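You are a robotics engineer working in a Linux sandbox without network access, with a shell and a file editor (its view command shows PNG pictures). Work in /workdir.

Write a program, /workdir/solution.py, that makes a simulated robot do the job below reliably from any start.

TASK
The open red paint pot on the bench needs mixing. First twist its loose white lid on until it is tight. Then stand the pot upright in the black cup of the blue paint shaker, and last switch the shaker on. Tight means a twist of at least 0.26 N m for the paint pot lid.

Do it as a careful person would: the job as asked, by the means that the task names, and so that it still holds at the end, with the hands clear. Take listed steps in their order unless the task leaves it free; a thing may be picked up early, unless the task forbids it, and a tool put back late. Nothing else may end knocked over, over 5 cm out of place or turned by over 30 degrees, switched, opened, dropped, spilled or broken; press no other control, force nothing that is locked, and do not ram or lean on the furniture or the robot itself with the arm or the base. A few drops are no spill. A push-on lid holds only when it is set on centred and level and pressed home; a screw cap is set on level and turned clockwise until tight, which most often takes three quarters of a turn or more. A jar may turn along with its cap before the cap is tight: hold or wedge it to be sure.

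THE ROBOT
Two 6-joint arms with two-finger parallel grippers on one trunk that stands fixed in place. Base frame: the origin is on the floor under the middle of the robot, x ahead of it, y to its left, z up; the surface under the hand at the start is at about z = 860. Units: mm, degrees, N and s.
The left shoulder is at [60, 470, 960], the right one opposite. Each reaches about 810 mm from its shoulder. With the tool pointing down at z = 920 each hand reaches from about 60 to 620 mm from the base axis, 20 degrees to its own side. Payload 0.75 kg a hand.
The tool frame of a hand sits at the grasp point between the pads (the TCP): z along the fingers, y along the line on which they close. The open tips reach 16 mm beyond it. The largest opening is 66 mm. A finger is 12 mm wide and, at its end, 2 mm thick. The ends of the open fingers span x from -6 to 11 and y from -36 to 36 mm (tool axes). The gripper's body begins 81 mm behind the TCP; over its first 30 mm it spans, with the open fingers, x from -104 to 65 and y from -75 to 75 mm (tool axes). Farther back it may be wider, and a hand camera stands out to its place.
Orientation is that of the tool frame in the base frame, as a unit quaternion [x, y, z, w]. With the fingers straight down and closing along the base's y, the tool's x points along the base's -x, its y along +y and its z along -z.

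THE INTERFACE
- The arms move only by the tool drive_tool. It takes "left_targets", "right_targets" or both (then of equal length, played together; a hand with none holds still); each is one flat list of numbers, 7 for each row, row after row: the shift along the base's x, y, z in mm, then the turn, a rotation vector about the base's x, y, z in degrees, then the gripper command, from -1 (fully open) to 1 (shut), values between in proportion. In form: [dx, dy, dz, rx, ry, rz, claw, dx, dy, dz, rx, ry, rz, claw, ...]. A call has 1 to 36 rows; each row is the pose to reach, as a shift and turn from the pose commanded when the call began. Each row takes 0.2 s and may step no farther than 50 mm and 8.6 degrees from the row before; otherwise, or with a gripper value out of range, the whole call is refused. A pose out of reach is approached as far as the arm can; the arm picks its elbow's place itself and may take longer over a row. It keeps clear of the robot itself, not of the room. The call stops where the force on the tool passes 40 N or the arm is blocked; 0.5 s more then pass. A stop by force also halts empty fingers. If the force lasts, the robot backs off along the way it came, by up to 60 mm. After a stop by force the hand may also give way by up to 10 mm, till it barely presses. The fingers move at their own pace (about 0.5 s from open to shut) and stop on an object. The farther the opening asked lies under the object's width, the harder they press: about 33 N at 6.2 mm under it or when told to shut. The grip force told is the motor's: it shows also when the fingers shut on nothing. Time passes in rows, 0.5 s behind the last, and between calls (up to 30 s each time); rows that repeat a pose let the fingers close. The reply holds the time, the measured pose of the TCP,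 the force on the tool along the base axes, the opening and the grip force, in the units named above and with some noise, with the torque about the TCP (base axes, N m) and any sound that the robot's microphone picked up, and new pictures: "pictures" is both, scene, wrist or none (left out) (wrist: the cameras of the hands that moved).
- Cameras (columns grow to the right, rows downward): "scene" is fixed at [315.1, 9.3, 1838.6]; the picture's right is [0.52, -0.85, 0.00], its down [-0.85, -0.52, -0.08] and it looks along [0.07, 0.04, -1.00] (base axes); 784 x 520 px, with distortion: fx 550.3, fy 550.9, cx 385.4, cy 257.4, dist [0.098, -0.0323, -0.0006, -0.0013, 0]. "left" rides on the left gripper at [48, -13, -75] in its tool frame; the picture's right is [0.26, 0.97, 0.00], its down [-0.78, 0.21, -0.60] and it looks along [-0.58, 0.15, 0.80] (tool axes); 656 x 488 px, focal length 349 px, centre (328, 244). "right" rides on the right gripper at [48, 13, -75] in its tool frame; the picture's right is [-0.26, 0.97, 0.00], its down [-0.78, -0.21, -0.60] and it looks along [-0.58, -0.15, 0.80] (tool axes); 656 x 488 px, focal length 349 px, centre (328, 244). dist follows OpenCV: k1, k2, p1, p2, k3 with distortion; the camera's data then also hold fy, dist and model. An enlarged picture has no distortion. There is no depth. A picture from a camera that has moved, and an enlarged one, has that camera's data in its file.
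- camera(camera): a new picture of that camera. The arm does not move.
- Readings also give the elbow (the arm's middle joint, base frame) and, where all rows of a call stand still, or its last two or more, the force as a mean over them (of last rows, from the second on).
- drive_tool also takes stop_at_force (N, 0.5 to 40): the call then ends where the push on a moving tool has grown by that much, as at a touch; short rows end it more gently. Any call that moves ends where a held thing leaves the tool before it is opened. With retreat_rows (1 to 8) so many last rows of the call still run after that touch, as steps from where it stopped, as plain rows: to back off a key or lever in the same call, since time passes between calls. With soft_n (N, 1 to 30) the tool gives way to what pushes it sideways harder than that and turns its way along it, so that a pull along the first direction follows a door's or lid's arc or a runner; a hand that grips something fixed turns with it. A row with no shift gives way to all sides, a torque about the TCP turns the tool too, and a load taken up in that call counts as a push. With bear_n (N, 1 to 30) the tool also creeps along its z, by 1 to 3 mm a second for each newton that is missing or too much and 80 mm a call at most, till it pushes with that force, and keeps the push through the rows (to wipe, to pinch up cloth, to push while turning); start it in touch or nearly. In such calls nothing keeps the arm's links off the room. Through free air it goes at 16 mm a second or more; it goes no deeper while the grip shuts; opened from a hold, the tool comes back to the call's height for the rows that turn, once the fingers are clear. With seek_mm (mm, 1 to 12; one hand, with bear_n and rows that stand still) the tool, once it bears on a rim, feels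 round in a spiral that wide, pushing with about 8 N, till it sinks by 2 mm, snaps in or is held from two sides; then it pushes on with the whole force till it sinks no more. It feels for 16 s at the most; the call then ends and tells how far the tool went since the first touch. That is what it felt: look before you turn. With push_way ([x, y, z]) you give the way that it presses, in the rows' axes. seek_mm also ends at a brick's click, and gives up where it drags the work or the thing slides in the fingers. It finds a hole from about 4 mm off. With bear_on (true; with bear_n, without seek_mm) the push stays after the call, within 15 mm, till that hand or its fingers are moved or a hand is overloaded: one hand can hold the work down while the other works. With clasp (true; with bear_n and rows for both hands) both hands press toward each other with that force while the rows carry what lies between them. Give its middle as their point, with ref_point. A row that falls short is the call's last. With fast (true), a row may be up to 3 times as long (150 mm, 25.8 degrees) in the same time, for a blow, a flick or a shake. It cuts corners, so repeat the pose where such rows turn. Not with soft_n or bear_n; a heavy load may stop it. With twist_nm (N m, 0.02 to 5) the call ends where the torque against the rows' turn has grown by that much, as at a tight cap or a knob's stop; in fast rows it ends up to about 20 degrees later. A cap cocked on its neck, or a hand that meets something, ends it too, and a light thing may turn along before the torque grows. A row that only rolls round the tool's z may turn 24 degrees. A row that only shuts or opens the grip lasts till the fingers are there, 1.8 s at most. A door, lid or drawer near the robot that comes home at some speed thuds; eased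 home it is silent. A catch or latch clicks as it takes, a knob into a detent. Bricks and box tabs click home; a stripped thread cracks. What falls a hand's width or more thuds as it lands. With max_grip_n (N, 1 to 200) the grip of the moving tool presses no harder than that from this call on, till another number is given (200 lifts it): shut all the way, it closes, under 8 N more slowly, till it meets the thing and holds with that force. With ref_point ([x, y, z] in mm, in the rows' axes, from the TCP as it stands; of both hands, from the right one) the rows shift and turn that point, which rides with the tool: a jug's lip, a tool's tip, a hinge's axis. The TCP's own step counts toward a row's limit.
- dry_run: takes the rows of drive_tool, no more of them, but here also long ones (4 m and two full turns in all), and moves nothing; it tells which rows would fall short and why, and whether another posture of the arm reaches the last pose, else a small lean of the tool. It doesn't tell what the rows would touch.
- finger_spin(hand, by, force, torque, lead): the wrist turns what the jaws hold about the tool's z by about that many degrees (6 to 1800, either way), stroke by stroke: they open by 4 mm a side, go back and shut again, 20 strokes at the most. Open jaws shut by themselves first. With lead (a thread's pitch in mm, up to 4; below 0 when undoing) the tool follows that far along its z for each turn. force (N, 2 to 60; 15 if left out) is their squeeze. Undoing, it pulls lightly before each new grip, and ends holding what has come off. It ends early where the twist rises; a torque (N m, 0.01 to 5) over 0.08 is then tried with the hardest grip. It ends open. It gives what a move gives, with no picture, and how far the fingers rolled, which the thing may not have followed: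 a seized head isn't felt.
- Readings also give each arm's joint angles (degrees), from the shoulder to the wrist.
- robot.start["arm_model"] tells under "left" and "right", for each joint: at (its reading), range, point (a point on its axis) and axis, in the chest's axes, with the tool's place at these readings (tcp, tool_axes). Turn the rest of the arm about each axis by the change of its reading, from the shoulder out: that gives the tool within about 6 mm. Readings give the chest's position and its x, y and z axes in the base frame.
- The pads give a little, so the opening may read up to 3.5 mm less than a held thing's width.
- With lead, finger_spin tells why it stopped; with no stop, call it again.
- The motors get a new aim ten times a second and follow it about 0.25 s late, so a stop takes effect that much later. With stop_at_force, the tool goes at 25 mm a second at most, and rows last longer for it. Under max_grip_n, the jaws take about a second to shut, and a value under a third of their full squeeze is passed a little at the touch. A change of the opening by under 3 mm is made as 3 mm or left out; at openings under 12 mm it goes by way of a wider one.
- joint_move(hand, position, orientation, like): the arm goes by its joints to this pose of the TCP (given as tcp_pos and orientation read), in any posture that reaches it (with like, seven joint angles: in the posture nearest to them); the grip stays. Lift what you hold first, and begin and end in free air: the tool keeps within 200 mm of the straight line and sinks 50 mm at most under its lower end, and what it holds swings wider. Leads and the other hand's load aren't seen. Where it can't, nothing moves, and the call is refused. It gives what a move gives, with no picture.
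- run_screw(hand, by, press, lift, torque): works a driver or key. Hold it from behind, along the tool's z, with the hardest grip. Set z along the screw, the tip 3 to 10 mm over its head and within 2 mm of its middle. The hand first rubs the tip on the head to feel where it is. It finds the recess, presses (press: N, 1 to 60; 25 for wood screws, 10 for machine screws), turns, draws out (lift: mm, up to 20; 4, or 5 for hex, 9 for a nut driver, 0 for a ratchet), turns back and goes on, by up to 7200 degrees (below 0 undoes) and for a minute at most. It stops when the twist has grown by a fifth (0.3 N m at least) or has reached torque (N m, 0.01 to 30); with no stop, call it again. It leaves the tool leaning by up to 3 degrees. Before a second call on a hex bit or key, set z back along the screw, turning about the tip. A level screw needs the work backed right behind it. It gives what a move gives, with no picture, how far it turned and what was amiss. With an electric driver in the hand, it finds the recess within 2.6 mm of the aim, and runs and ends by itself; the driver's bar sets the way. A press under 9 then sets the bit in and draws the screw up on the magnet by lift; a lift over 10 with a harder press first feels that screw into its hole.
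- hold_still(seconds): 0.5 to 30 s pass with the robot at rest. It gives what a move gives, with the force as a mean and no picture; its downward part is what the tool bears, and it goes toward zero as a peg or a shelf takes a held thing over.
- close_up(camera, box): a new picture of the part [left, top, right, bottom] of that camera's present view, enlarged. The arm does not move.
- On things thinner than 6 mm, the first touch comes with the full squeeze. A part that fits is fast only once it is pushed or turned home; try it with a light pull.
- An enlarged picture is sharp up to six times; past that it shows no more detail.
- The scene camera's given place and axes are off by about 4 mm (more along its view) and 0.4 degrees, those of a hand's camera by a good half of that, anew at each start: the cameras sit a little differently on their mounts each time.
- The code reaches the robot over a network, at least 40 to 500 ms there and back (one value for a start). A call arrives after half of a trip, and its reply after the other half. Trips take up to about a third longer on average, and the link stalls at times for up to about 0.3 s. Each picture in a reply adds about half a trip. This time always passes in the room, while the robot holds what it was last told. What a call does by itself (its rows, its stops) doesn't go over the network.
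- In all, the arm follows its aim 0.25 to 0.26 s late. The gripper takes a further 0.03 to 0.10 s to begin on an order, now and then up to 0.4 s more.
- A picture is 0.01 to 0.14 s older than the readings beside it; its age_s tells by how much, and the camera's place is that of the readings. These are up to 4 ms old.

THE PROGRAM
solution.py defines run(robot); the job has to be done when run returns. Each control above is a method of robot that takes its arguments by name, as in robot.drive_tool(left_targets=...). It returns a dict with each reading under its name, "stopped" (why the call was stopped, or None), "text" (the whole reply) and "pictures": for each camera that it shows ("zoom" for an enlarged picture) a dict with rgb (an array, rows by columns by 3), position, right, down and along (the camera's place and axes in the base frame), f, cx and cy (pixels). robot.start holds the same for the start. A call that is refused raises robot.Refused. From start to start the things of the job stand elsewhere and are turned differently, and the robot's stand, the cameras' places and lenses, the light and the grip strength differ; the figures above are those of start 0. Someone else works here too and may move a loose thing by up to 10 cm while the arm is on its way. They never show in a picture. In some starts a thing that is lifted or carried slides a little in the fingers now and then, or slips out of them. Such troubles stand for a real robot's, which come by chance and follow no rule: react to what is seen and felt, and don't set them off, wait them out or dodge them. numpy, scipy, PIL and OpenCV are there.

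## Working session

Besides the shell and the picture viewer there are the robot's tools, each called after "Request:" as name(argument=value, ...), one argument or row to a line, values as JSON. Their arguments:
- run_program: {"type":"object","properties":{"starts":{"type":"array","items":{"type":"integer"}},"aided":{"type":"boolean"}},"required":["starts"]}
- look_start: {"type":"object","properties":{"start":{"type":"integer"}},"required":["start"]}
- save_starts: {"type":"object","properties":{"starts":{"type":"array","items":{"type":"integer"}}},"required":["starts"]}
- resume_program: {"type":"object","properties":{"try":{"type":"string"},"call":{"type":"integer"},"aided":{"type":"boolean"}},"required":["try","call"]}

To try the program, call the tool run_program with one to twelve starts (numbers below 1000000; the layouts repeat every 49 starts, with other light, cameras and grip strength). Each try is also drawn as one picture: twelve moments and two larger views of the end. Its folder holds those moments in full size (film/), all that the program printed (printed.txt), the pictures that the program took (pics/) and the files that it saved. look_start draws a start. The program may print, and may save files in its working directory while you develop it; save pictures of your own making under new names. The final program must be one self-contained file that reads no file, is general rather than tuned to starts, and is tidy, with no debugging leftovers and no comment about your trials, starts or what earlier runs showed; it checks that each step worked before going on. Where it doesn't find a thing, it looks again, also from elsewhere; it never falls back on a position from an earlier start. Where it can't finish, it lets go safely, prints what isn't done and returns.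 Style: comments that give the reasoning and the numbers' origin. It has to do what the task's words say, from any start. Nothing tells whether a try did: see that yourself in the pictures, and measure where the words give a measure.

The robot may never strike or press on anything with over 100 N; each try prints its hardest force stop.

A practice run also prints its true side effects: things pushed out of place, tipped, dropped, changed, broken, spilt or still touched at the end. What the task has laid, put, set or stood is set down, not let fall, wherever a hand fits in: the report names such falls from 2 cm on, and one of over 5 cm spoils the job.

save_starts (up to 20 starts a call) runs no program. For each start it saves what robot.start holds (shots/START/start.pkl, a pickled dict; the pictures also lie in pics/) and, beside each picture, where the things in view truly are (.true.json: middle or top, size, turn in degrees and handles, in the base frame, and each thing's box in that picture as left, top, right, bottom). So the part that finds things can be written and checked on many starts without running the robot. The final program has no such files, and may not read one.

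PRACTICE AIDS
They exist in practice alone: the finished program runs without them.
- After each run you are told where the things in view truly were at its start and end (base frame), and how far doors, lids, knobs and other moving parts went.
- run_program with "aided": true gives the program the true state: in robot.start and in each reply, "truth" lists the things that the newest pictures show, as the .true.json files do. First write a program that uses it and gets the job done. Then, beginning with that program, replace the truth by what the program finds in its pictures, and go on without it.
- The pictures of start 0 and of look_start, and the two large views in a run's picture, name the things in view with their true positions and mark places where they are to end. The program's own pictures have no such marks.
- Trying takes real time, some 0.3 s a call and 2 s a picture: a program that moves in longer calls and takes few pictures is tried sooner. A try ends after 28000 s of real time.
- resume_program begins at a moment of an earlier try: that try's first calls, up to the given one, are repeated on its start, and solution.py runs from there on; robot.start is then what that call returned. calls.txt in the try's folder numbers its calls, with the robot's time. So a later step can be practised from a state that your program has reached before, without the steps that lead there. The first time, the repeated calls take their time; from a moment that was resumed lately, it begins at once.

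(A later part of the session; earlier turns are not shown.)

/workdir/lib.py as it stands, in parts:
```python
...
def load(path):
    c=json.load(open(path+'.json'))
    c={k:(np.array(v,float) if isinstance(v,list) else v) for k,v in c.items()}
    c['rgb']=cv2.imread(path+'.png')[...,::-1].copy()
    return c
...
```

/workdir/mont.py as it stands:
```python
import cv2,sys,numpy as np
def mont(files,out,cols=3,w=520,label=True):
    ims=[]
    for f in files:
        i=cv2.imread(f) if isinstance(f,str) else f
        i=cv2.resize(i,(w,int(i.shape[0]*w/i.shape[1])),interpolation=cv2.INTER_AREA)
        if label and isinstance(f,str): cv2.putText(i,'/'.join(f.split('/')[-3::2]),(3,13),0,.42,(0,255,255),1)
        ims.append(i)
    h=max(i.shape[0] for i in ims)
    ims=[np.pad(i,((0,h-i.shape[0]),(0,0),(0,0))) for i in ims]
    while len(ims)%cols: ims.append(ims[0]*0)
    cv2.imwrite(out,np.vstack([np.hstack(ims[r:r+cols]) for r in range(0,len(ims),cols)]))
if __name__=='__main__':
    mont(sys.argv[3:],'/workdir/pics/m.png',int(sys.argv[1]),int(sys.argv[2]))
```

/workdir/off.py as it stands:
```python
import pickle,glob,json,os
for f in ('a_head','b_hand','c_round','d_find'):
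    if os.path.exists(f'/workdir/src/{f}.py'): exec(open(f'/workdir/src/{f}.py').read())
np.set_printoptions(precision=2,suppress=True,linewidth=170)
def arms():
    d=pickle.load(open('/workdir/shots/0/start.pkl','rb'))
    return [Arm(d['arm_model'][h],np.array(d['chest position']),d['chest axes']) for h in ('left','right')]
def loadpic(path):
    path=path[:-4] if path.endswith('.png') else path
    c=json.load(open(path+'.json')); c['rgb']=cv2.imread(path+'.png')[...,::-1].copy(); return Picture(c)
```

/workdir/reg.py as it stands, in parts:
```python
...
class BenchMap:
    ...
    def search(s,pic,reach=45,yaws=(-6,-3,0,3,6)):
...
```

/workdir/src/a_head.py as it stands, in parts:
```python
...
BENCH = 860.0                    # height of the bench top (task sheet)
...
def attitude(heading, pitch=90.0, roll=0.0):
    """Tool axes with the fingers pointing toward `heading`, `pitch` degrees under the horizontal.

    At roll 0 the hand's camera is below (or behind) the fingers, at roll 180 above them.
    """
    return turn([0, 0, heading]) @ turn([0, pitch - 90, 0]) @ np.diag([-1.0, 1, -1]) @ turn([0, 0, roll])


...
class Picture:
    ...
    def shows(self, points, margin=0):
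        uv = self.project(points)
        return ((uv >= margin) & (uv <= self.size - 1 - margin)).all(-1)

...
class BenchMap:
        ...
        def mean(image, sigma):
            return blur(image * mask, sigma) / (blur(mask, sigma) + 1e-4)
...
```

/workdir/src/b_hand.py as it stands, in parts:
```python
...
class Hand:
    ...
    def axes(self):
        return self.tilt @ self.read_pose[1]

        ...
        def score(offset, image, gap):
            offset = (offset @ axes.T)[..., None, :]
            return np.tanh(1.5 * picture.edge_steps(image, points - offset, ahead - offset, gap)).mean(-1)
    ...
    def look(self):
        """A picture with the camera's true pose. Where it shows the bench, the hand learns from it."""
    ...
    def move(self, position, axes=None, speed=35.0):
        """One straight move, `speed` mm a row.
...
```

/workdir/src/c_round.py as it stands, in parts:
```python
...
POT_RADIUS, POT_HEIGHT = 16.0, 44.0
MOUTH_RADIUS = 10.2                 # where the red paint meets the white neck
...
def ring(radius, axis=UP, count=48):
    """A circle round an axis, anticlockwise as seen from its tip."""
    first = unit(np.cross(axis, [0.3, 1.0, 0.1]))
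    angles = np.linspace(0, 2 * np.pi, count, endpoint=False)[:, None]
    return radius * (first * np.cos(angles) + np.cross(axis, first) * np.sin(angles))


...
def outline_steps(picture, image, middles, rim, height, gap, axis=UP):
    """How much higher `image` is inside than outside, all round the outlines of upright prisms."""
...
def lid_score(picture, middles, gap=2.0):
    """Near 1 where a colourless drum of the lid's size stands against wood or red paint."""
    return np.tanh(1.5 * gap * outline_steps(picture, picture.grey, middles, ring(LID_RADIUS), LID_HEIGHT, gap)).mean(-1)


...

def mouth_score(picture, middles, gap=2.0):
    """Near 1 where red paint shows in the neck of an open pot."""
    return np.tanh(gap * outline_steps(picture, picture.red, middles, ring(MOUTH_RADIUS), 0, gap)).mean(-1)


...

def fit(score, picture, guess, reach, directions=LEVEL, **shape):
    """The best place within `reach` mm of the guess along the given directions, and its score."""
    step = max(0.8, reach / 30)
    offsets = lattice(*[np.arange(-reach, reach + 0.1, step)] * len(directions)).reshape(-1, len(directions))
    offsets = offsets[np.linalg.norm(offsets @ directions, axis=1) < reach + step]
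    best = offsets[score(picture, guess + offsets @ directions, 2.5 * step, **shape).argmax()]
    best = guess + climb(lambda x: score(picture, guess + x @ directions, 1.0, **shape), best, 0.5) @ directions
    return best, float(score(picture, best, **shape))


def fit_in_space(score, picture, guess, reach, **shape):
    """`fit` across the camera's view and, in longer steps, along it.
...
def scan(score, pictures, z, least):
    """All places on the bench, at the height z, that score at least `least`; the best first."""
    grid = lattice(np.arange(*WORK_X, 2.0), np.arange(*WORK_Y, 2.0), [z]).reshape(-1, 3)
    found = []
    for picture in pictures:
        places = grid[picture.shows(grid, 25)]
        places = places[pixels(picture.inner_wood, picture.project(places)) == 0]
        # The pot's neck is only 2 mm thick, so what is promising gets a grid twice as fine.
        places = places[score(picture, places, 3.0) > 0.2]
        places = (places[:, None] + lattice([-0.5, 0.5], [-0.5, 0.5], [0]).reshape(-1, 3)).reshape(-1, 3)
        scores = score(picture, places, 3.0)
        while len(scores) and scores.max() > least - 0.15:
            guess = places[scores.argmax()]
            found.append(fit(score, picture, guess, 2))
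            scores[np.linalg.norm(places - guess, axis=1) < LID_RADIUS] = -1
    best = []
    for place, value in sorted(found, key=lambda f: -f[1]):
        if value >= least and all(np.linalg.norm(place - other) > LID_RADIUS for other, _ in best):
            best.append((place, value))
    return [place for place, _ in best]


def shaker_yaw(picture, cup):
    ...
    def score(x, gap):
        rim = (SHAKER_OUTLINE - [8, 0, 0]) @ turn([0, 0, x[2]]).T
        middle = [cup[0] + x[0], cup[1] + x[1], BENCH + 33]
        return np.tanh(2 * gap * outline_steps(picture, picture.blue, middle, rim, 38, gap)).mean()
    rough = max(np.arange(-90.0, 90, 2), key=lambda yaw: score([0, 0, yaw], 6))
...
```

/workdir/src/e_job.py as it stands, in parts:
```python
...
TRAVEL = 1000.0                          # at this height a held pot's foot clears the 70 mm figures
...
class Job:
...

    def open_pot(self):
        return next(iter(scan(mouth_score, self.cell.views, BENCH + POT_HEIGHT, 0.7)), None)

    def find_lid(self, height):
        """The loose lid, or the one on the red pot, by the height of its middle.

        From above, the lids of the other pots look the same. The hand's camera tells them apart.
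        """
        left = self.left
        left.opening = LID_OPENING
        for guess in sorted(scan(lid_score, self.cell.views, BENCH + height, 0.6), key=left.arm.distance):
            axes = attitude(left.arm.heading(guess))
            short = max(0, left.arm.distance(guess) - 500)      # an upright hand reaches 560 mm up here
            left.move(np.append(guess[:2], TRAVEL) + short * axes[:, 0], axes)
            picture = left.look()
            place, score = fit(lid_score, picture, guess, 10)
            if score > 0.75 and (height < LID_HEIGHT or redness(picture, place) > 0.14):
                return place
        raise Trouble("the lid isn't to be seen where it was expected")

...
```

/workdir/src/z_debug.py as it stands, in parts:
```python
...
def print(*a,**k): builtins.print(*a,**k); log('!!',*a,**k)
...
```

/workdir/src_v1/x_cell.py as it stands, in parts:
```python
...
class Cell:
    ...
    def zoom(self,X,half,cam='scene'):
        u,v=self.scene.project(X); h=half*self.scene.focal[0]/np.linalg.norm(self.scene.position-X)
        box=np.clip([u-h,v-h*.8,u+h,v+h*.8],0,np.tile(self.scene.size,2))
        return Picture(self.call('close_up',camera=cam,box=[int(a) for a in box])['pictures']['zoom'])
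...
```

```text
truly, at the end (base frame, mm): paint pot middle [607.0, 79.0, 952.0], turned 82.0 degrees; paint shaker cup seat top [607.0, 79.0, 930.0], turned -91.0 degrees; paint shaker mode switch middle [528.0, 54.0, 899.0], turned to 39.9 degrees (shut 0.0, open 40.0); unpainted cat figure middle [350.0, -70.0, 892.0], turned -80.0 degrees; bench drill feed lever middle [551.0, 514.0, 1182.0], turned to -0.0 degrees (shut 0.0, open 60.0); bench drill power switch middle [535.0, 570.0, 1094.0], turned to -0.0 degrees (shut 0.0, open 40.0); unpainted owl figure middle [380.0, 350.0, 894.0], turned -90.0 degrees; plinth middle [370.0, 500.0, 871.0], turned -90.0 degrees; paint pot lid middle [415.0, 40.0, 903.0], turned -60.0 degrees; plinth middle [370.0, 580.0, 871.0], turned -90.0 degrees; paint pot middle [415.0, 40.0, 882.0], turned -60.0 degrees; spray booth fan switch middle [435.0, -445.0, 896.0], turned to -0.0 degrees (shut 0.0, open 40.0); bench drill quill middle [580.0, 570.0, 1027.0], slid to 0.0 (shut 0.0, open 56.0); bench drill chuck middle [580.0, 570.0, 992.0], turned to -0.0 degrees (shut 0.0, open 360.0); filament spool middle [380.0, 735.0, 883.0], turned -40.0 degrees; sponge middle [350.0, -530.0, 876.0]
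truly, parts that move: paint shaker mode switch turns from 0 (shut) to 40 (open) degrees: -0 at the start, -0 to 40 on the way, 39.9 at the end; spray booth fan switch turns from 0 (shut) to 40 (open) degrees: -0 at the start, -0 to -0 on the way, -0 at the end; ultrasonic cleaner start key slides from 0 (shut) to 3 (open) mm: -0 at the start, -0 to -0 on the way, -0 at the end; bench drill power switch turns from 0 (shut) to 40 (open) degrees: -0 at the start, -0 to -0 on the way, -0 at the end; paint shaker cup slides from 0 (shut) to 4 (open) mm: -0 at the start, -0 to 0.1 on the way, 0 at the end; spray booth turntable turns from 0 (shut) to 360 (open) degrees: 0 at the start, 0 to 0 on the way, 0 at the end; paint shaker shaft slides from -3 (shut) to 3 (open) mm: 0 at the start, -2.8 to 3 on the way, 1.2 at the end; figure bench second top drawer slides from 0 (shut) to 400 (open) mm: 0 at the start, 0 to 0 on the way, 0 at the end
Done: the lid is tight, the pot stands in the cup and the shaker runs.

start 38: the program ran to its end; ended at 370 s after 267 calls; force stops 0; side effects: none; picture: runs/038_start38/film.png
truly, at the start (base frame, mm): paint pot middle [397.0, 136.0, 882.0], turned -4.0 degrees; paint shaker cup seat top [608.0, 30.0, 930.0], turned -90.0 degrees; paint shaker mode switch middle [530.0, 2.0, 887.0], turned to -0.0 degrees (shut 0.0, open 40.0); unpainted owl figure middle [380.0, 300.0, 894.0], turned -90.0 degrees; bench drill feed lever middle [551.0, 464.0, 1182.0], turned to -0.0 degrees (shut 0.0, open 60.0); plinth middle [370.0, 450.0, 871.0], turned -90.0 degrees; paint pot lid middle [450.0, 200.0, 866.0], turned 180.0 degrees; spray booth fan switch middle [435.0, -495.0, 896.0], turned to -0.0 degrees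 (shut 0.0, open 40.0); ultrasonic cleaner start key middle [546.0, 195.0, 902.0], slid to -0.0 (shut 0.0, open 3.0); sponge middle [350.0, -580.0, 876.0]; bench drill quill middle [580.0, 520.0, 1027.0], slid to 0.0 (shut 0.0, open 56.0); paint pot lid middle [398.0, 80.0, 903.0], turned -85.0 degrees; bench drill chuck middle [580.0, 520.0, 992.0], turned to -0.0 degrees (shut 0.0, open 360.0); plinth middle [370.0, 530.0, 871.0], turned -90.0 degrees; paint pot middle [398.0, 80.0, 882.0], turned -85.0 degrees; bench drill middle [620.0, 520.0, 1010.0], turned -90.0 degrees
truly, at the end (base frame, mm): paint pot middle [605.0, 26.0, 952.0], turned 101.0 degrees; paint shaker cup seat top [608.0, 28.0, 930.0], turned -90.0 degrees; paint shaker mode switch middle [529.0, 3.0, 899.0], turned to 39.9 degrees (shut 0.0, open 40.0); unpainted cat figure middle [350.0, -120.0, 892.0], turned -80.0 degrees; paint pot lid middle [333.0, -10.0, 903.0], turned -60.0 degrees; bench drill feed lever middle [551.0, 464.0, 1182.0], turned to -0.0 degrees (shut 0.0, open 60.0); bench drill power switch middle [535.0, 520.0, 1094.0], turned to -0.0 degrees (shut 0.0, open 40.0); paint pot middle [333.0, -10.0, 882.0], turned -60.0 degrees; plinth middle [370.0, 450.0, 871.0], turned -90.0 degrees; plinth middle [370.0, 530.0, 871.0], turned -90.0 degrees; unpainted owl figure middle [380.0, 300.0, 894.0], turned -90.0 degrees; bench drill quill middle [580.0, 520.0, 1027.0], slid to 0.0 (shut 0.0, open 56.0); paint pot lid middle [398.0, 80.0, 903.0], turned -85.0 degrees; spray booth turntable middle [560.0, -311.0, 880.0], turned to 0.0 degrees (shut 0.0, open 360.0); bench drill chuck middle [580.0, 520.0, 992.0], turned to -0.0 degrees (shut 0.0, open 360.0); paint pot middle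 [398.0, 80.0, 882.0], turned -85.0 degrees
truly, parts that move: paint shaker mode switch turns from 0 (shut) to 40 (open) degrees: -0 at the start, -0 to 40 on the way, 39.9 at the end; bench drill feed lever turns from 0 (shut) to 60 (open) degrees: -0 at the start, -0 to -0 on the way, -0 at the end; spray booth fan switch turns from 0 (shut) to 40 (open) degrees: -0 at the start, -0 to -0 on the way, -0 at the end; ultrasonic cleaner start key slides from 0 (shut) to 3 (open) mm: -0 at the start, -0 to -0 on the way, -0 at the end; bench drill quill slides from 0 (shut) to 56 (open) mm: 0 at the start, 0 to 0 on the way, 0 at the end; bench drill chuck turns from 0 (shut) to 360 (open) degrees: -0 at the start, -0 to -0 on the way, -0 at the end; spray booth turntable turns from 0 (shut) to 360 (open) degrees: 0 at the start, 0 to 0 on the way, 0 at the end; paint shaker cup slides from 0 (shut) to 4 (open) mm: -0 at the start, -0 to 0.1 on the way, 0.1 at the end
Done: the lid is tight, the pot stands in the cup and the shaker runs.

start 39: the program ran to its end; ended at 389 s after 286 calls; force stops 1, the hardest at 40 N; side effects: none; picture: runs/038_start39/film.png
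truly, at the start (base frame, mm): paint pot middle [312.0, 68.0, 882.0], turned 25.0 degrees; paint shaker cup seat top [608.0, -20.0, 930.0], turned -90.0 degrees; paint shaker mode switch middle [530.0, -48.0, 887.0], turned to -0.0 degrees (shut 0.0, open 40.0); paint pot lid middle [365.0, -108.0, 903.0], turned -60.0 degrees; paint pot middle [365.0, -108.0, 882.0], turned -60.0 degrees; unpainted cat figure middle [350.0, -170.0, 892.0], turned -80.0 degrees; paint pot lid middle [430.0, -18.0, 903.0], turned -85.0 degrees; unpainted owl figure middle [380.0, 250.0, 894.0], turned -90.0 degrees; paint pot middle [430.0, -18.0, 882.0], turned -85.0 degrees; paint pot lid middle [450.0, 150.0, 866.0], turned 180.0 degrees; bench drill feed lever middle [551.0, 414.0, 1182.0], turned to -0.0 degrees (shut 0.0, open 60.0); plinth middle [370.0, 400.0, 871.0], turned -90.0 degrees; ultrasonic cleaner start key middle [546.0, 145.0, 902.0], slid to -0.0 (shut 0.0, open 3.0); bench drill power switch middle [535.0, 470.0, 1094.0], turned to -0.0 degrees (shut 0.0, open 40.0); paint shaker cup middle [608.0, -20.0, 933.0], slid to -0.0 (shut 0.0, open 4.0); paint shaker middle [600.0, -20.0, 890.0], turned -90.0 degrees
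truly, at the end (base frame, mm): paint pot middle [605.0, -18.0, 952.0], turned -148.0 degrees; paint shaker cup seat top [608.0, -18.0, 930.0], turned -90.0 degrees; paint shaker mode switch middle [529.0, -47.0, 899.0], turned to 39.9 degrees (shut 0.0, open 40.0); unpainted cat figure middle [350.0, -170.0, 892.0], turned -80.0 degrees; paint pot lid middle [365.0, -108.0, 903.0], turned -60.0 degrees; paint pot middle [365.0, -108.0, 882.0], turned -60.0 degrees; bench drill power switch middle [535.0, 470.0, 1094.0], turned to -0.0 degrees (shut 0.0, open 40.0); bench drill feed lever middle [551.0, 414.0, 1182.0], turned to -0.0 degrees (shut 0.0, open 60.0); paint pot lid middle [430.0, -18.0, 903.0], turned -85.0 degrees; plinth middle [370.0, 480.0, 871.0], turned -90.0 degrees; paint pot middle [430.0, -18.0, 882.0], turned -85.0 degrees; plinth middle [370.0, 400.0, 871.0], turned -90.0 degrees; filament spool middle [380.0, 635.0, 883.0], turned -40.0 degrees; bench drill quill middle [580.0, 470.0, 1027.0], slid to 0.0 (shut 0.0, open 56.0); unpainted owl figure middle [380.0, 250.0, 894.0], turned -90.0 degrees; bench drill chuck middle [580.0, 470.0, 992.0], turned to -0.0 degrees (shut 0.0, open 360.0)
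truly, parts that move: paint shaker mode switch turns from 0 (shut) to 40 (open) degrees: -0 at the start, -0 to 40 on the way, 39.9 at the end; bench drill feed lever turns from 0 (shut) to 60 (open) degrees: -0 at the start, -0 to -0 on the way, -0 at the end; ultrasonic cleaner start key slides from 0 (shut) to 3 (open) mm: -0 at the start, -0 to -0 on the way, -0 at the end; bench drill power switch turns from 0 (shut) to 40 (open) degrees: -0 at the start, -0 to -0 on the way, -0 at the end; paint shaker cup slides from 0 (shut) to 4 (open) mm: -0 at the start, -0 to 0.1 on the way, 0.1 at the end; spray booth fan switch turns from 0 (shut) to 40 (open) degrees: -0 at the start, -0 to -0 on the way, -0 at the end; spray booth turntable turns from 0 (shut) to 360 (open) degrees: 0 at the start, 0 to 0 on the way, 0 at the end; paint shaker shaft slides from -3 (shut) to 3 (open) mm: 0 at the start, -3 to 2.9 on the way, -3 at the end
Trouble: stopped in row 3 (left hand): the force on the tool passed its limit at 40 N (the readings are from after the stop); the commanded pose is now the measured one.
Done: the lid is tight, the pot stands in the cup and the shaker runs.
```

```bash
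cd /workdir && python3 rep.py 038_start24 038_start39 038_start38 038_start37 038_start28; tail -n 12 runs/038_start24/trace.txt | cut -c1-220; cat runs/038_start24/printed.txt | tail; tail -n 4 runs/038_start24/calls.txt | cut -c1-300; echo; sed -n 1,22p runs/038_start34/trace.txt | cut -c1-200
```

```text
== 038_start24
SURVEY0 
 PICK15 sink9.2/14 touch-1.8 gl28.4 START_41 {349 dz37 t0} sink5.9/15 {136 dz22 t0} lookl(0.55_4.4)_STALE mouth=0.23 
 TO_MEE67 HOLD_B71 gr29.3 T[.00 .02 .08] REGRIP86
== 038_start28
SURVEY0 
 PICK15 sink7.4/14 touch-0.2 gl28.5 START_40 {11 dz36 t0} sink4.2/28 {158 dz23 t1} lookl(0.27_4.9)_STALE mouth=0.24 
 TO_MEE76 HOLD_B80 lookr(0.81_2.7)_STALE net=0.69 net=0.66 gr28.9 T[.05 .05 .07] REGRIP95 sink0.4/16 gl28.6 T[.12 .13 .10 .07 .07 .09 .08 .11 .09 .06 .14 .33 .39 .02 -.00 .05] REGRIP137 {269 dz22 t1} sink0.6/14 gl28.4 T[.38] REGRIP162 sink-1.4/10 gl28.5 
 STAND_181 cd-0.4,0.2 cd0.6,0.9 fd-0.7,-0.2 sink-2.0/19 SURVEY208 cd-0.2,0.1 SWITCH227 gl12.6 ['heard: click'] SURVEY243 
 !! Done: the lid is tight, the pot stands in the cup and the shaker runs.
== 038_start37
SURVEY0 
 PICK15 sink6.8/11 touch0.3 gl28.1 START_37 {124 dz35 t0} sink5.5/25 {270 dz22 t1} lookl(0.45_3.5)_STALE mouth=0.24 
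 TO_MEE71 HOLD_B75 gr28.4 T[.06 .05 -.00] REGRIP94 sink0.5/10 gl28.7 T[.12 .12 .09 .08 .04 .11 .12 .13 .09 .13 .22 .23 .27 .37 .02 -.00 .03] REGRIP131 {20 dz21 t1} sink0.3/17 gl28.7 T[.40] REGRIP158 sink0.1/7 gl28.7 
 STAND_175 cd-0.8,-0.2 cd2.1,-0.5 fd-0.3,-0.3 sink-0.2/19 SURVEY202 cd-0.,0.2 SWITCH221 lookl(0.12_3.9)_STALE gl11.6 ['heard: click'] SURVEY244 
 !! Done: the lid is tight, the pot stands in the cup and the shaker runs.
== 038_start38
SURVEY0 
 PICK15 sink6.2/13 touch0.8 gl28.6 START_40 {201 dz35 t0} sink5.7/24 {289 dz23 t1} mouth=0.23 
 TO_MEE73 HOLD_B77 gr28.6 T[.05 .07 .06] REGRIP92 sink0.5/9 gl28.4 T[.06 .06 .06 .09 .08 .12 .13 .09 .10 .05 .06 .03 .05 .05 .07 .17 .28 .25 .24 .24 .15 .11 .04 .03 .06] REGRIP137 {94 dz21 t1} sink-1.5/12 gl28.8 T[.30 .35 .34 .37 .32] REGRIP165 {98 dz21 t2} sink-0.4/8 gl28.6 
 STAND_183 cd-0.5,0.2 cd1.4,1.1 fd-0.5,-0.4 sink-1.9/22 SURVEY214 cd-0.,0.2 SWITCH233 gl11.5 ['heard: click'] SURVEY253 
 !! Done: the lid is tight, the pot stands in the cup and the shaker runs.
== 038_start39
SURVEY0 
 PICK15 sink6.9/12 touch0.2 gl28.3 START_38 {223 dz36 t0} sink4.5/17 {11 dz22 t1} lookl(0.46_4.5)_STALE mouth=0.13 
 TO_MEE65 HOLD_B69 gr29.4 T[.03 .05 .04] REGRIP83 sink-0.7/8 gl28.3 T[.07 .03 .08 .07 .12 .05 .11 .10 .11 .09 .17 .25 .33 .37 .40 .10 .07 .05] REGRIP119 {121 dz21 t3} sink0.5/13 gl28.7 T[.27 .37 .48] REGRIP146 sink-4.2/8 gl29.4 sink-2.5/9 gl28.3 
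 STAND_179 cd-0.7,-0.4 cd1.4,1.8 fd-0.2,-1. sink0.0/19 SURVEY207 cd-0.2,0.2 SWITCH226 gl12.9 ['stopped in row 3 (left hand): the force on the tool passed its limit ['heard: click'] 
 !! Trouble: stopped in row 3 (left hand): the force on the tool passed its limit at 40 N (the readings are fro SURVEY239 SWITCH258 gl12.9 ['heard: click'] SURVEY273 
 !! Done: the lid is tight, the pot stands in the cup and the shaker runs.
    see_lid seat [1.7 0.1 9.9] r 15.03
> hold_body 71 t=110
        truth [('pot', [329.0, 148.0, 1057.0], -39.0, 1), ('pot lid', [328.0, 148.0, 1080.0], -176.0, 1)]
    look 75 right (0.69 2.3)  at [ 320.4   17.1 1068.2] shift [  3.5  -5.1 -10.4] tilt [-2.8  3.5 -1.4] w 66.1
      fit net_score [ 340.   143.5 1036.4] d [0.1 1.1 2.6] 0.75
        truth [('pot', [329.0, 148.0, 1057.0], -39.0, 1), ('pot lid', [328.0, 148.0, 1080.0], -176.0, 1)]
    look 77 right (0.68 2.2)  at [ 331.2   79.1 1047.8] shift [  4.4  -5.9 -11.9] tilt [-2.6  3.6 -1.2] w 66.1
      fit net_score [ 340.7  142.8 1036.3] d [0.8 0.3 2.5] 0.71
    grip right 29.3 F 30.8 at [ 339.6  137.9 1046.1]
> tighten 80 t=129
(54 0.00)(52 0.02)(50 0.08)> regrip 86 t=137 [ 0.   0.  13.5]
        truth [('pot', [327.0, 148.0, 1057.0], -39.0, 1), ('pot lid', [327.0, 148.0, 1080.0], -176.0, 1)]
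86 136.9 s drive_tool
87 138.3 s drive_tool
88 139.7 s drive_tool
89 139.8 s camera

> survey 0 t=0
      fit cup_score [609.4  24.2 937. ] d [0.1 0.1 0. ] 0.97
    find_shaker yaw 0.0
        truth []
    look 11 right (0.91 1.0)  at [ 301.   -46.  1097.2] shift [-0.1 -6.   1.4] tilt [ 2.   1.7 -1.3] w 66.0
> find_lid 13 t=21 44.2
        truth [('pot lid', [430.0, 125.0, 903.0], -85.0, 0), ('pot', [430.0, 125.0, 882.0], -85.0, 0)]
    look 15 left (0.67 0.9)  at [427.6 120.5 991.3] shift [ 4.8 -6.9 -1.8] tilt [ 3.5 -2.2 -0.3] w 46.0
      fit lid_score [430.5 119.2 904.2] d [-2.8  2.4  0. ] 0.81
      red 0.04
        truth [('pot lid', [365.0, 35.0, 903.0], -60.0, 0), ('pot', [365.0, 35.0, 882.0], -60.0, 0)]
    look 17 left (0.73 0.7)  at [347.9  59.9 992. ] shift [ 5.8 -6.6 -3.3] tilt [ 3.1 -2.6 -0.5] w 46.0
      fit lid_score [366.7  29.3 904.2] d [-0.5  0.4  0. ] 0.97
      red -0.27
        truth []
    look 19 left (0.75 1.0)  at [ 287.3   22.3 1001.3] shift [ 5.8 -7.1 -3.6] tilt [ 2.7 -3.1 -0.4] w 46.0
      fit lid_score [ 353.3 -132.4  904.2] d [-11.3  -4.4   0. ] 0.36
!! Trouble: the lid isn't to be seen where it was expected.
> survey 19 t=34
      fit cup_score [609.3  24.1 937. ] d [-0.1  0.1  0. ] 0.97
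    find_shaker yaw -0.1
> find_lid 29 t=41 44.2
```

```bash
cd /workdir && ls -la runs/038_start24 | head -20; ls runs/038_start24/pics | tail -3; free -m; grep -A22 "> switch_on" runs/038_start39/trace.txt | cut -c1-260 | head -24; sed -n '226,240p' runs/038_start39/calls.txt; python3 mont.py 3 520 $(ls runs/038_start34/pics/00[4-9]_zoom.png)
```

```text
total 1488
drwxr-xr-x  4 agent agent    4096 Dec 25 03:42 .
drwxr-xr-x 99 agent agent    4096 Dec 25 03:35 ..
-rw-r--r--  1 agent agent    1814 Jan  1  1970 calls.txt
drwxr-xr-x  2 agent agent    4096 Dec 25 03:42 film
-rw-r--r--  1 agent agent 1430314 Jan  1  1970 film.png
drwxr-xr-x  2 agent agent    4096 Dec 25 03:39 pics
-rw-r--r--  1 agent agent       0 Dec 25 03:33 printed.txt
-rw-r--r--  1 agent agent   63728 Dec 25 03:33 solution.py
-rw-r--r--  1 agent agent    3669 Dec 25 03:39 trace.txt
096_right.png
110_left.json
110_left.png
               total        used        free      shared  buff/cache   available
Mem:            3984         361        3465          13         384        3622
Swap:              0           0           0
> switch_on 226 t=319
        truth []
    look 230 left (0.74 1.0)  at [488.1 -26.3 949.9] shift [ 6.7  0.5 -2.4] tilt [ 1.8 -0.1 -1.9] w 33.6
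        truth []
    look 232 left (0.60 1.1)  at [510.1 -41.1 911.7] shift [ 6.8  0.9 -1.9] tilt [ 1.5 -0.2 -2.2] w 33.6
    grip left 12.9 F 8.6 at [525.4 -48.9 894.2]
  [237 drive_tool] ['stopped in row 3 (left hand): the force on the tool passed its limit at 40 N (the readings are from after the stop); the commanded pose is now the measured one']
  [238 drive_tool] ['heard: click']
!! Trouble: stopped in row 3 (left hand): the force on the tool passed its limit at 40 N (the readings are from after the stop); the commanded pose is now the measured one.
> survey 239 t=344
      fit cup_score [610.  -24.3 937. ] d [-0.1  0.1  0. ] 0.97
    find_shaker yaw 0.0
> switch_on 258 t=351
        truth []
    look 261 left (0.69 1.0)  at [486.9 -25.3 946.1] shift [ 6.7  0.5 -2.4] tilt [ 1.8 -0.1 -1.8] w 34.3
        truth []
    look 263 left (0.66 1.1)  at [511.5 -39.9 914.3] shift [ 6.3  0.6 -2. ] tilt [ 1.7 -0.2 -2. ] w 34.3
    grip left 12.9 F 7.9 at [527.1 -49.2 895.5]
  [272 drive_tool] ['heard: click']
> survey 273 t=379
      fit cup_score [609.6 -25.2 937. ] d [-0.2 -0.   0. ] 0.97
    find_shaker yaw -0.4
!! Done: the lid is tight, the pot stands in the cup and the shaker runs.
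226 322.1 s close_up
227 326.9 s drive_tool
228 328.4 s drive_tool
229 329.8 s drive_tool
230 329.9 s camera
231 332.1 s drive_tool
232 332.1 s camera
233 334.7 s drive_tool
234 337.1 s drive_tool
235 338.2 s drive_tool
236 339.4 s drive_tool
237 340.5 s drive_tool
238 341.7 s drive_tool
239 343.8 s drive_tool
240 345.6 s drive_tool
```

View /workdir/pics/m.png

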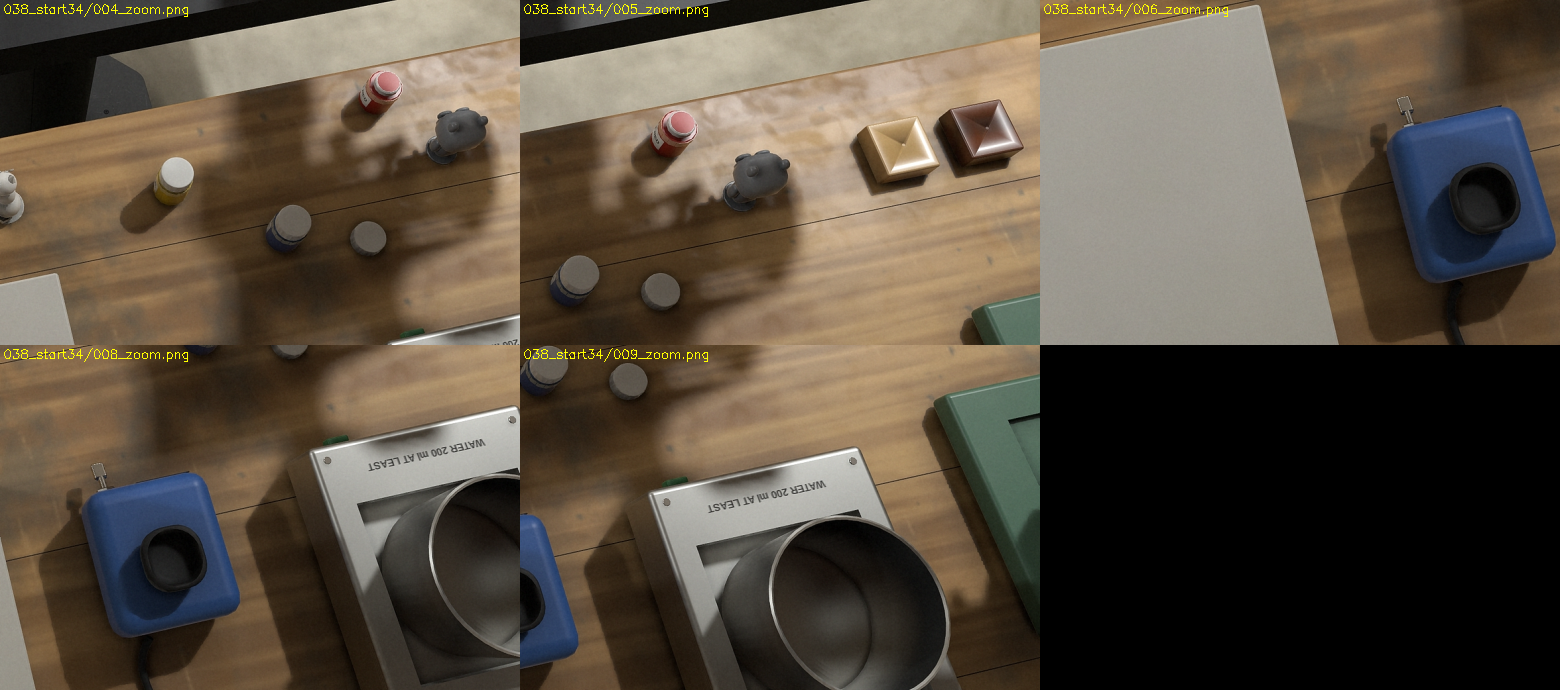

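```bash
cd /workdir && cat > t9.py <<'E'
from off import *
import resource,re,time
from mont import mont
def ms(gain):
    def f(picture, middles, gap=2.0):
        return np.tanh(gain*gap * outline_steps(picture, picture.red, middles, ring(MOUTH_RADIUS), 0, gap)).mean(-1)
    return f
seen=set()
for d in sorted(glob.glob('runs/03[3-8]_*'),reverse=True):
    s=d.split('start')[1]
    if s in seen: continue
    seen.add(s)
    V=[loadpic(f) for f in sorted(glob.glob(d+'/pics/*zoom.png'))[:6]]
    o=s
    for g in (1,2):
        c=scan(ms(g),V,BENCH+POT_HEIGHT,0.4)
        o+=' | '+' '.join('%.2f'%max(ms(g)(v,p) for v in V if v.shows(p,25)) for p in c[:3])
    print(o,flush=True)
print(resource.getrusage(0).ru_maxrss/1e3)
p=loadpic('runs/038_start24/pics/110_left.png')
g=p.position+p.axes[2]*140
t=time.time();fit_in_space(near_lid_score,p,g,24);print(resource.getrusage(0).ru_maxrss/1e3,time.time()-t)
t=time.time();fit_in_space(body_score,p,g,30);print(resource.getrusage(0).ru_maxrss/1e3,time.time()-t)
E
timeout 550 python3 t9.py
```

```text
39 | 0.95 | 1.00
38 | 0.94 | 1.00
37 | 0.92 | 1.00
36 | 0.95 | 1.00
35 | 0.95 | 1.00 0.45 0.41
34 | 0.53 | 0.80 0.46 0.41
32 | 0.95 | 1.00 0.43 0.41
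30 | 0.94 | 1.00
29 | 0.94 | 1.00
28 | 0.96 | 1.00
26 | 0.95 | 1.00
24 | 0.93 | 1.00 0.46
4 | 0.95 | 1.00 0.46
23 | 0.94 | 1.00 0.41
22 | 0.93 0.47 | 1.00 0.59 0.49
20 | 0.94 | 1.00
2 | 0.94 | 1.00
14 | 0.94 | 1.00 0.49
13 | 0.95 | 1.00
12 | 0.94 | 1.00 0.43 0.41
21 | 0.96 | 1.00 0.43
18 | 0.95 | 1.00 0.41
17 | 0.94 | 1.00 0.45 0.43
16 | 0.95 | 1.00
10 | 0.95 | 1.00
8 | 0.96 | 1.00
7 | 0.93 | 1.00 0.45 0.41
6 | 0.93 | 1.00
5 | 0.94 | 1.00
15 | 0.96 | 1.00 0.46
11 | 0.95 | 1.00
9 | 0.95 | 1.00 0.40
46 | 0.95 | 1.00
33 | 0.96 | 1.00 0.43 0.41
31 | 0.96 | 1.00 0.41
25 | 0.96 | 1.00 0.35
1 | 0.94 0.45 | 1.00 0.58 0.47
441.496
642.492 2.145749807357788
642.492 1.4736135005950928
```

```bash
cd /workdir && cat > ed.py <<'E'
def sub(path, old, new, count=1):
    path='/workdir/src/'+path+'.py'
    s=open(path).read(); assert s.count(old)>=1, (path, old); s=s.replace(old,new,count); open(path,'w').write(s)
def between(path, a, b, new):
    path='/workdir/src/'+path+'.py'
    s=open(path).read(); i=s.index(a); j=s.index(b,i); open(path,'w').write(s[:i]+new+s[j:])
E
python3 - <<'E'
from ed import *
sub('c_round','''    """Near 1 where red paint shows in the neck of an open pot."""
    return np.tanh(gap * outline_steps''','''    """Near 1 where red paint, which a glare may turn pale, shows in the neck of an open pot."""
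    return np.tanh(gain * gap * outline_steps''')
sub('c_round','def mouth_score(picture, middles, gap=2.0):','def mouth_score(picture, middles, gap=2.0):')
sub('c_round','np.tanh(gain * gap * outline_steps','np.tanh(2 * gap * outline_steps')
sub('c_round','''def fit(score''','''def rate(score, picture, places, gap, **shape):
    """The scores of many places, taken in batches to spare memory."""
    return np.concatenate([score(picture, batch, gap, **shape) for batch in np.array_split(places, len(places) // 1000 + 1)])


def fit(score''')
sub('c_round','offsets[score(picture, guess + offsets @ directions, 2.5 * step, **shape).argmax()]','offsets[rate(score, picture, guess + offsets @ directions, 2.5 * step, **shape).argmax()]')
sub('c_round','places = places[score(picture, places, 3.0) > 0.2]','places = places[rate(score, picture, places, 3.0) > 0.2]')
sub('c_round','scores = score(picture, places, 3.0)','scores = rate(score, picture, places, 3.0)')
between('e_job','    def open_pot','    def find_lid','''    def search(self, score, z, least):
        """Yields where a thing may be: as the fixed camera sees it, then as the left hand does from three places."""
        yield from scan(score, self.cell.views, z, least)
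        for y in (340, 160, -20) if self.left.upright else ():
            self.left.move(np.array([280, y, TRAVEL + 60]), attitude(0))
            yield from scan(score, [self.left.look()], z, least)

    def open_pot(self):
        return next(self.search(mouth_score, BENCH + POT_HEIGHT, 0.75), None)

''')
sub('e_job','for guess in sorted(scan(lid_score, self.cell.views, BENCH + height, 0.6), key=left.arm.distance):','for guess in self.search(lid_score, BENCH + height, 0.6):')
E
sed -n '/def find_lid/,/def find_shaker/p' src/e_job.py
cat > t10.py <<'E'
from off import *
import resource,re,time
for s in range(0,49,2):
    d=f'shots/{s}'
    p=loadpic(glob.glob(d+'/pics/*left.png')[0]); t=json.load(open(glob.glob(d+'/pics/*left.true.json')[0])); t=t if isinstance(t,list) else t['things']
    c=scan(mouth_score,[p],BENCH+POT_HEIGHT,0.5)
    l=scan(lid_score,[p],BENCH+6.5,0.6)
    print(s,[(x[:2].round().tolist(),round(float(mouth_score(p,x)),2)) for x in c],[x['centre'][:2] for x in t if x['name']=='paint pot' and x['yaw'] not in(-60,-85)],'lids',[round(float(lid_score(p,x)),2) for x in l])
print(resource.getrusage(0).ru_maxrss/1e3)
E
python3 t10.py
```

```text
    def find_lid(self, height):
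        """The loose lid, or the one on the red pot, by the height of its middle.

        From above, the lids of the other pots look the same. The hand's camera tells them apart.
        """
        left = self.left
        left.opening = LID_OPENING
        for guess in self.search(lid_score, BENCH + height, 0.6):
            axes = attitude(left.arm.heading(guess))
            short = max(0, left.arm.distance(guess) - 500)      # an upright hand reaches 560 mm up here
            left.move(np.append(guess[:2], TRAVEL) + short * axes[:, 0], axes)
            picture = left.look()
            place, score = fit(lid_score, picture, guess, 10)
            if score > 0.75 and (height < LID_HEIGHT or redness(picture, place) > 0.14):
                return place
        raise Trouble("the lid isn't to be seen where it was expected")

    def find_shaker(self):
0 [([310.0, 70.0], 1.0), ([522.0, 296.0], 0.86), ([522.0, 241.0], 0.85), ([522.0, 267.0], 0.78)] [[321.0, 74.0]] lids [0.97]
2 [([322.0, 37.0], 0.99), ([525.0, 312.0], 0.84), ([525.0, 257.0], 0.84), ([525.0, 282.0], 0.8)] [[326.0, 24.0]] lids [0.98, 0.68, 0.63, 0.62]
4 [([507.0, 232.0], 0.95), ([511.0, 180.0], 0.89), ([509.0, 205.0], 0.85)] [[303.0, 39.0]] lids [0.98]
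6 [([315.0, 218.0], 0.99), ([525.0, 237.0], 0.94), ([523.0, 210.0], 0.89), ([521.0, 186.0], 0.87)] [[327.0, 215.0]] lids [0.96, 0.78]
8 [([333.0, 141.0], 1.0), ([544.0, 297.0], 0.97), ([548.0, 257.0], 0.91), ([551.0, 241.0], 0.89)] [[324.0, 164.0]] lids []
10 [([557.0, 242.0], 0.89), ([558.0, 285.0], 0.81), ([556.0, 301.0], 0.71), ([561.0, 260.0], 0.55)] [[428.0, 97.0]] lids [0.98]
12 [([333.0, 171.0], 1.0), ([549.0, 230.0], 0.89), ([541.0, 173.0], 0.88), ([547.0, 214.0], 0.86), ([548.0, 191.0], 0.58), ([372.0, 426.0], 0.55)] [[337.0, 170.0]] lids [0.97]
14 [([492.0, 146.0], 1.0), ([554.0, 259.0], 0.89), ([556.0, 302.0], 0.83), ([554.0, 318.0], 0.79), ([457.0, 161.0], 0.56)] [[481.0, 135.0]] lids [0.98]
16 [([535.0, 269.0], 0.82), ([534.0, 286.0], 0.81), ([535.0, 233.0], 0.79)] [[301.0, 52.0]] lids [0.98]
18 [([555.0, 249.0], 0.9), ([551.0, 308.0], 0.82), ([552.0, 280.0], 0.78), ([553.0, 265.0], 0.76)] [[410.0, 103.0]] lids [0.97]
20 [([395.0, 219.0], 1.0), ([583.0, 257.0], 0.9), ([583.0, 289.0], 0.83), ([582.0, 273.0], 0.72), ([583.0, 319.0], 0.72)] [[375.0, 216.0]] lids [0.98]
22 [([304.0, 242.0], 1.0), ([543.0, 212.0], 0.92), ([542.0, 241.0], 0.89), ([542.0, 269.0], 0.86)] [[306.0, 233.0]] lids [0.98, 0.73]
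24 [([312.0, 204.0], 1.0), ([553.0, 222.0], 0.88), ([554.0, 252.0], 0.81), ([556.0, 282.0], 0.77), ([552.0, 237.0], 0.6)] [[309.0, 185.0]] lids [0.96, 0.7]
26 [([331.0, 106.0], 1.0), ([542.0, 213.0], 0.91), ([539.0, 254.0], 0.89), ([538.0, 270.0], 0.84), ([545.0, 231.0], 0.55)] [[328.0, 106.0]] lids [0.97]
28 [([395.0, 232.0], 1.0), ([594.0, 290.0], 0.93), ([596.0, 236.0], 0.89), ([595.0, 262.0], 0.8)] [[395.0, 243.0]] lids [0.7, 0.7]
30 [([384.0, 176.0], 1.0), ([551.0, 244.0], 0.92), ([548.0, 274.0], 0.86), ([547.0, 302.0], 0.79)] [[379.0, 185.0]] lids [0.96, 0.62, 0.61]
32 [([326.0, 44.0], 1.0), ([524.0, 273.0], 0.89), ([527.0, 220.0], 0.86), ([526.0, 245.0], 0.8)] [[334.0, 68.0]] lids [0.98]
34 [([307.0, 236.0], 1.0), ([531.0, 281.0], 0.93), ([534.0, 226.0], 0.91), ([533.0, 241.0], 0.89)] [[317.0, 255.0]] lids [0.62]
36 [([548.0, 241.0], 0.9), ([551.0, 299.0], 0.88), ([549.0, 269.0], 0.85)] [[317.0, 106.0]] lids [0.96]
38 [([399.0, 136.0], 1.0), ([548.0, 302.0], 0.89), ([550.0, 246.0], 0.88), ([549.0, 276.0], 0.74), ([387.0, 160.0], 0.55)] [[397.0, 136.0]] lids []
40 [([376.0, 213.0], 0.98), ([541.0, 243.0], 0.9), ([547.0, 300.0], 0.83), ([543.0, 273.0], 0.66)] [[377.0, 206.0]] lids [0.97, 0.85]
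42 [([331.0, 189.0], 0.99), ([558.0, 291.0], 0.89), ([563.0, 333.0], 0.84), ([565.0, 349.0], 0.83), ([560.0, 306.0], 0.72)] [[329.0, 179.0]] lids [0.97, 0.7]
44 [([320.0, 215.0], 1.0), ([542.0, 246.0], 0.93), ([545.0, 302.0], 0.86), ([542.0, 272.0], 0.77)] [[323.0, 206.0]] lids [0.99]
46 [([429.0, 248.0], 1.0), ([603.0, 304.0], 0.92), ([599.0, 249.0], 0.91), ([600.0, 276.0], 0.89)] [[429.0, 243.0]] lids [0.99, 0.91]
48 [([329.0, 172.0], 1.0), ([551.0, 247.0], 0.86), ([554.0, 306.0], 0.79), ([555.0, 291.0], 0.78)] [[328.0, 168.0]] lids [0.98, 0.64, 0.63]
138.612
```

```bash
cd /workdir && python3 mont.py 2 656 shots/10/pics/*left.png shots/8/pics/*left.png
```

```text
(no output)
```

View /workdir/pics/m.png

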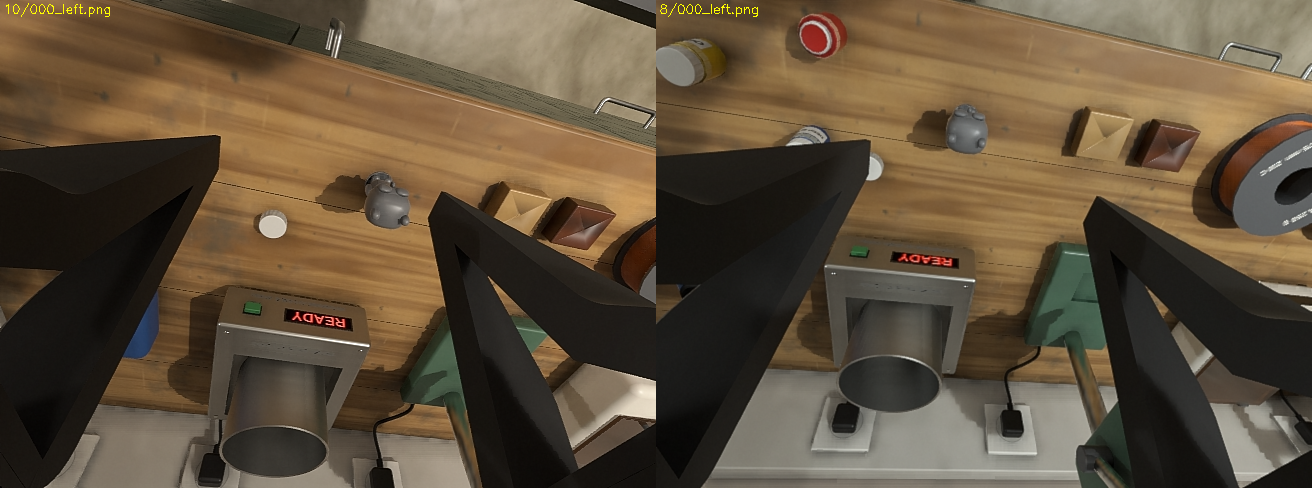

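```bash
cd /workdir && python3 - <<'E'
from ed import *
between('c_round','def mouth_score','def cup_score','''def mouth_score(picture, middles, gap=2.0):
    """Near 1 where red paint, which a glare may turn pale, shows in the white neck of an open pot.

    A red lamp or display doesn't count: what lies round it is darker.
    """
    red, light = (outline_steps(picture, image, middles, ring(MOUTH_RADIUS), 0, gap)
                  for image in (picture.red, picture.light))
    return np.tanh(2 * gap * (red - 2 * np.maximum(light, 0))).mean(-1)


''')
E
sed -i 's/range(0,49,2)/range(0,49,4)/' t10.py; python3 t10.py | cut -c1-150
cat > t9.py <<'E'
from off import *
import resource,re,time
for d in glob.glob('runs/038_start3[45]')+glob.glob('runs/037_start22')+glob.glob('runs/033_start1'):
    V=[loadpic(f) for f in sorted(glob.glob(d+'/pics/*zoom.png'))[:6]]
    c=scan(mouth_score,V,BENCH+POT_HEIGHT,0.4)
    print(d,' '.join('%.2f'%max(mouth_score(v,p) for v in V if v.shows(p,25)) for p in c[:3]),c[0])
print(resource.getrusage(0).ru_maxrss/1e3)
p=loadpic('runs/038_start24/pics/110_left.png')
g=p.position+p.axes[2]*140
t=time.time();fit_in_space(near_lid_score,p,g,24);print(resource.getrusage(0).ru_maxrss/1e3,time.time()-t)
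E
python3 t9.py
```

```text
0 [([310.0, 70.0], 0.99), ([522.0, 240.0], 0.79), ([522.0, 296.0], 0.64)] [[321.0, 74.0]] lids [0.97]
4 [([507.0, 233.0], 0.84), ([510.0, 179.0], 0.81)] [[303.0, 39.0]] lids [0.98]
8 [([333.0, 141.0], 0.98), ([547.0, 271.0], 0.84), ([551.0, 241.0], 0.78), ([544.0, 298.0], 0.71)] [[324.0, 164.0]] lids []
12 [([333.0, 171.0], 0.96), ([541.0, 173.0], 0.71), ([372.0, 425.0], 0.57)] [[337.0, 170.0]] lids [0.97]
16 [([535.0, 229.0], 0.76), ([534.0, 286.0], 0.55)] [[301.0, 52.0]] lids [0.98]
20 [([395.0, 219.0], 0.91), ([587.0, 276.0], 0.58), ([581.0, 247.0], 0.51)] [[375.0, 216.0]] lids [0.98]
24 [([312.0, 204.0], 1.0), ([553.0, 222.0], 0.59)] [[309.0, 185.0]] lids [0.96, 0.7]
28 [([395.0, 232.0], 0.7), ([597.0, 235.0], 0.66), ([595.0, 265.0], 0.57), ([595.0, 291.0], 0.55)] [[395.0, 243.0]] lids [0.7, 0.7]
32 [([326.0, 44.0], 1.0), ([527.0, 218.0], 0.83), ([524.0, 274.0], 0.7)] [[334.0, 68.0]] lids [0.98]
36 [([547.0, 241.0], 0.72), ([548.0, 271.0], 0.66)] [[317.0, 106.0]] lids [0.96]
40 [([375.0, 213.0], 0.97), ([541.0, 243.0], 0.65)] [[377.0, 206.0]] lids [0.97, 0.85]
44 [([541.0, 246.0], 0.81), ([545.0, 303.0], 0.73), ([541.0, 275.0], 0.58)] [[323.0, 206.0]] lids [0.99]
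48 [([329.0, 172.0], 0.98), ([552.0, 247.0], 0.64)] [[328.0, 168.0]] lids [0.98, 0.64, 0.63]
139.988
runs/038_start34 0.46 0.42 [319.8  247.75 904.  ]
runs/038_start35 0.96 [310.61 193.4  904.  ]
runs/037_start22 1.00 0.43 0.42 [299.82 240.11 904.  ]
runs/033_start1 1.00 0.45 [462.13 349.92 904.  ]
291.232
291.488 1.2654504776000977
```

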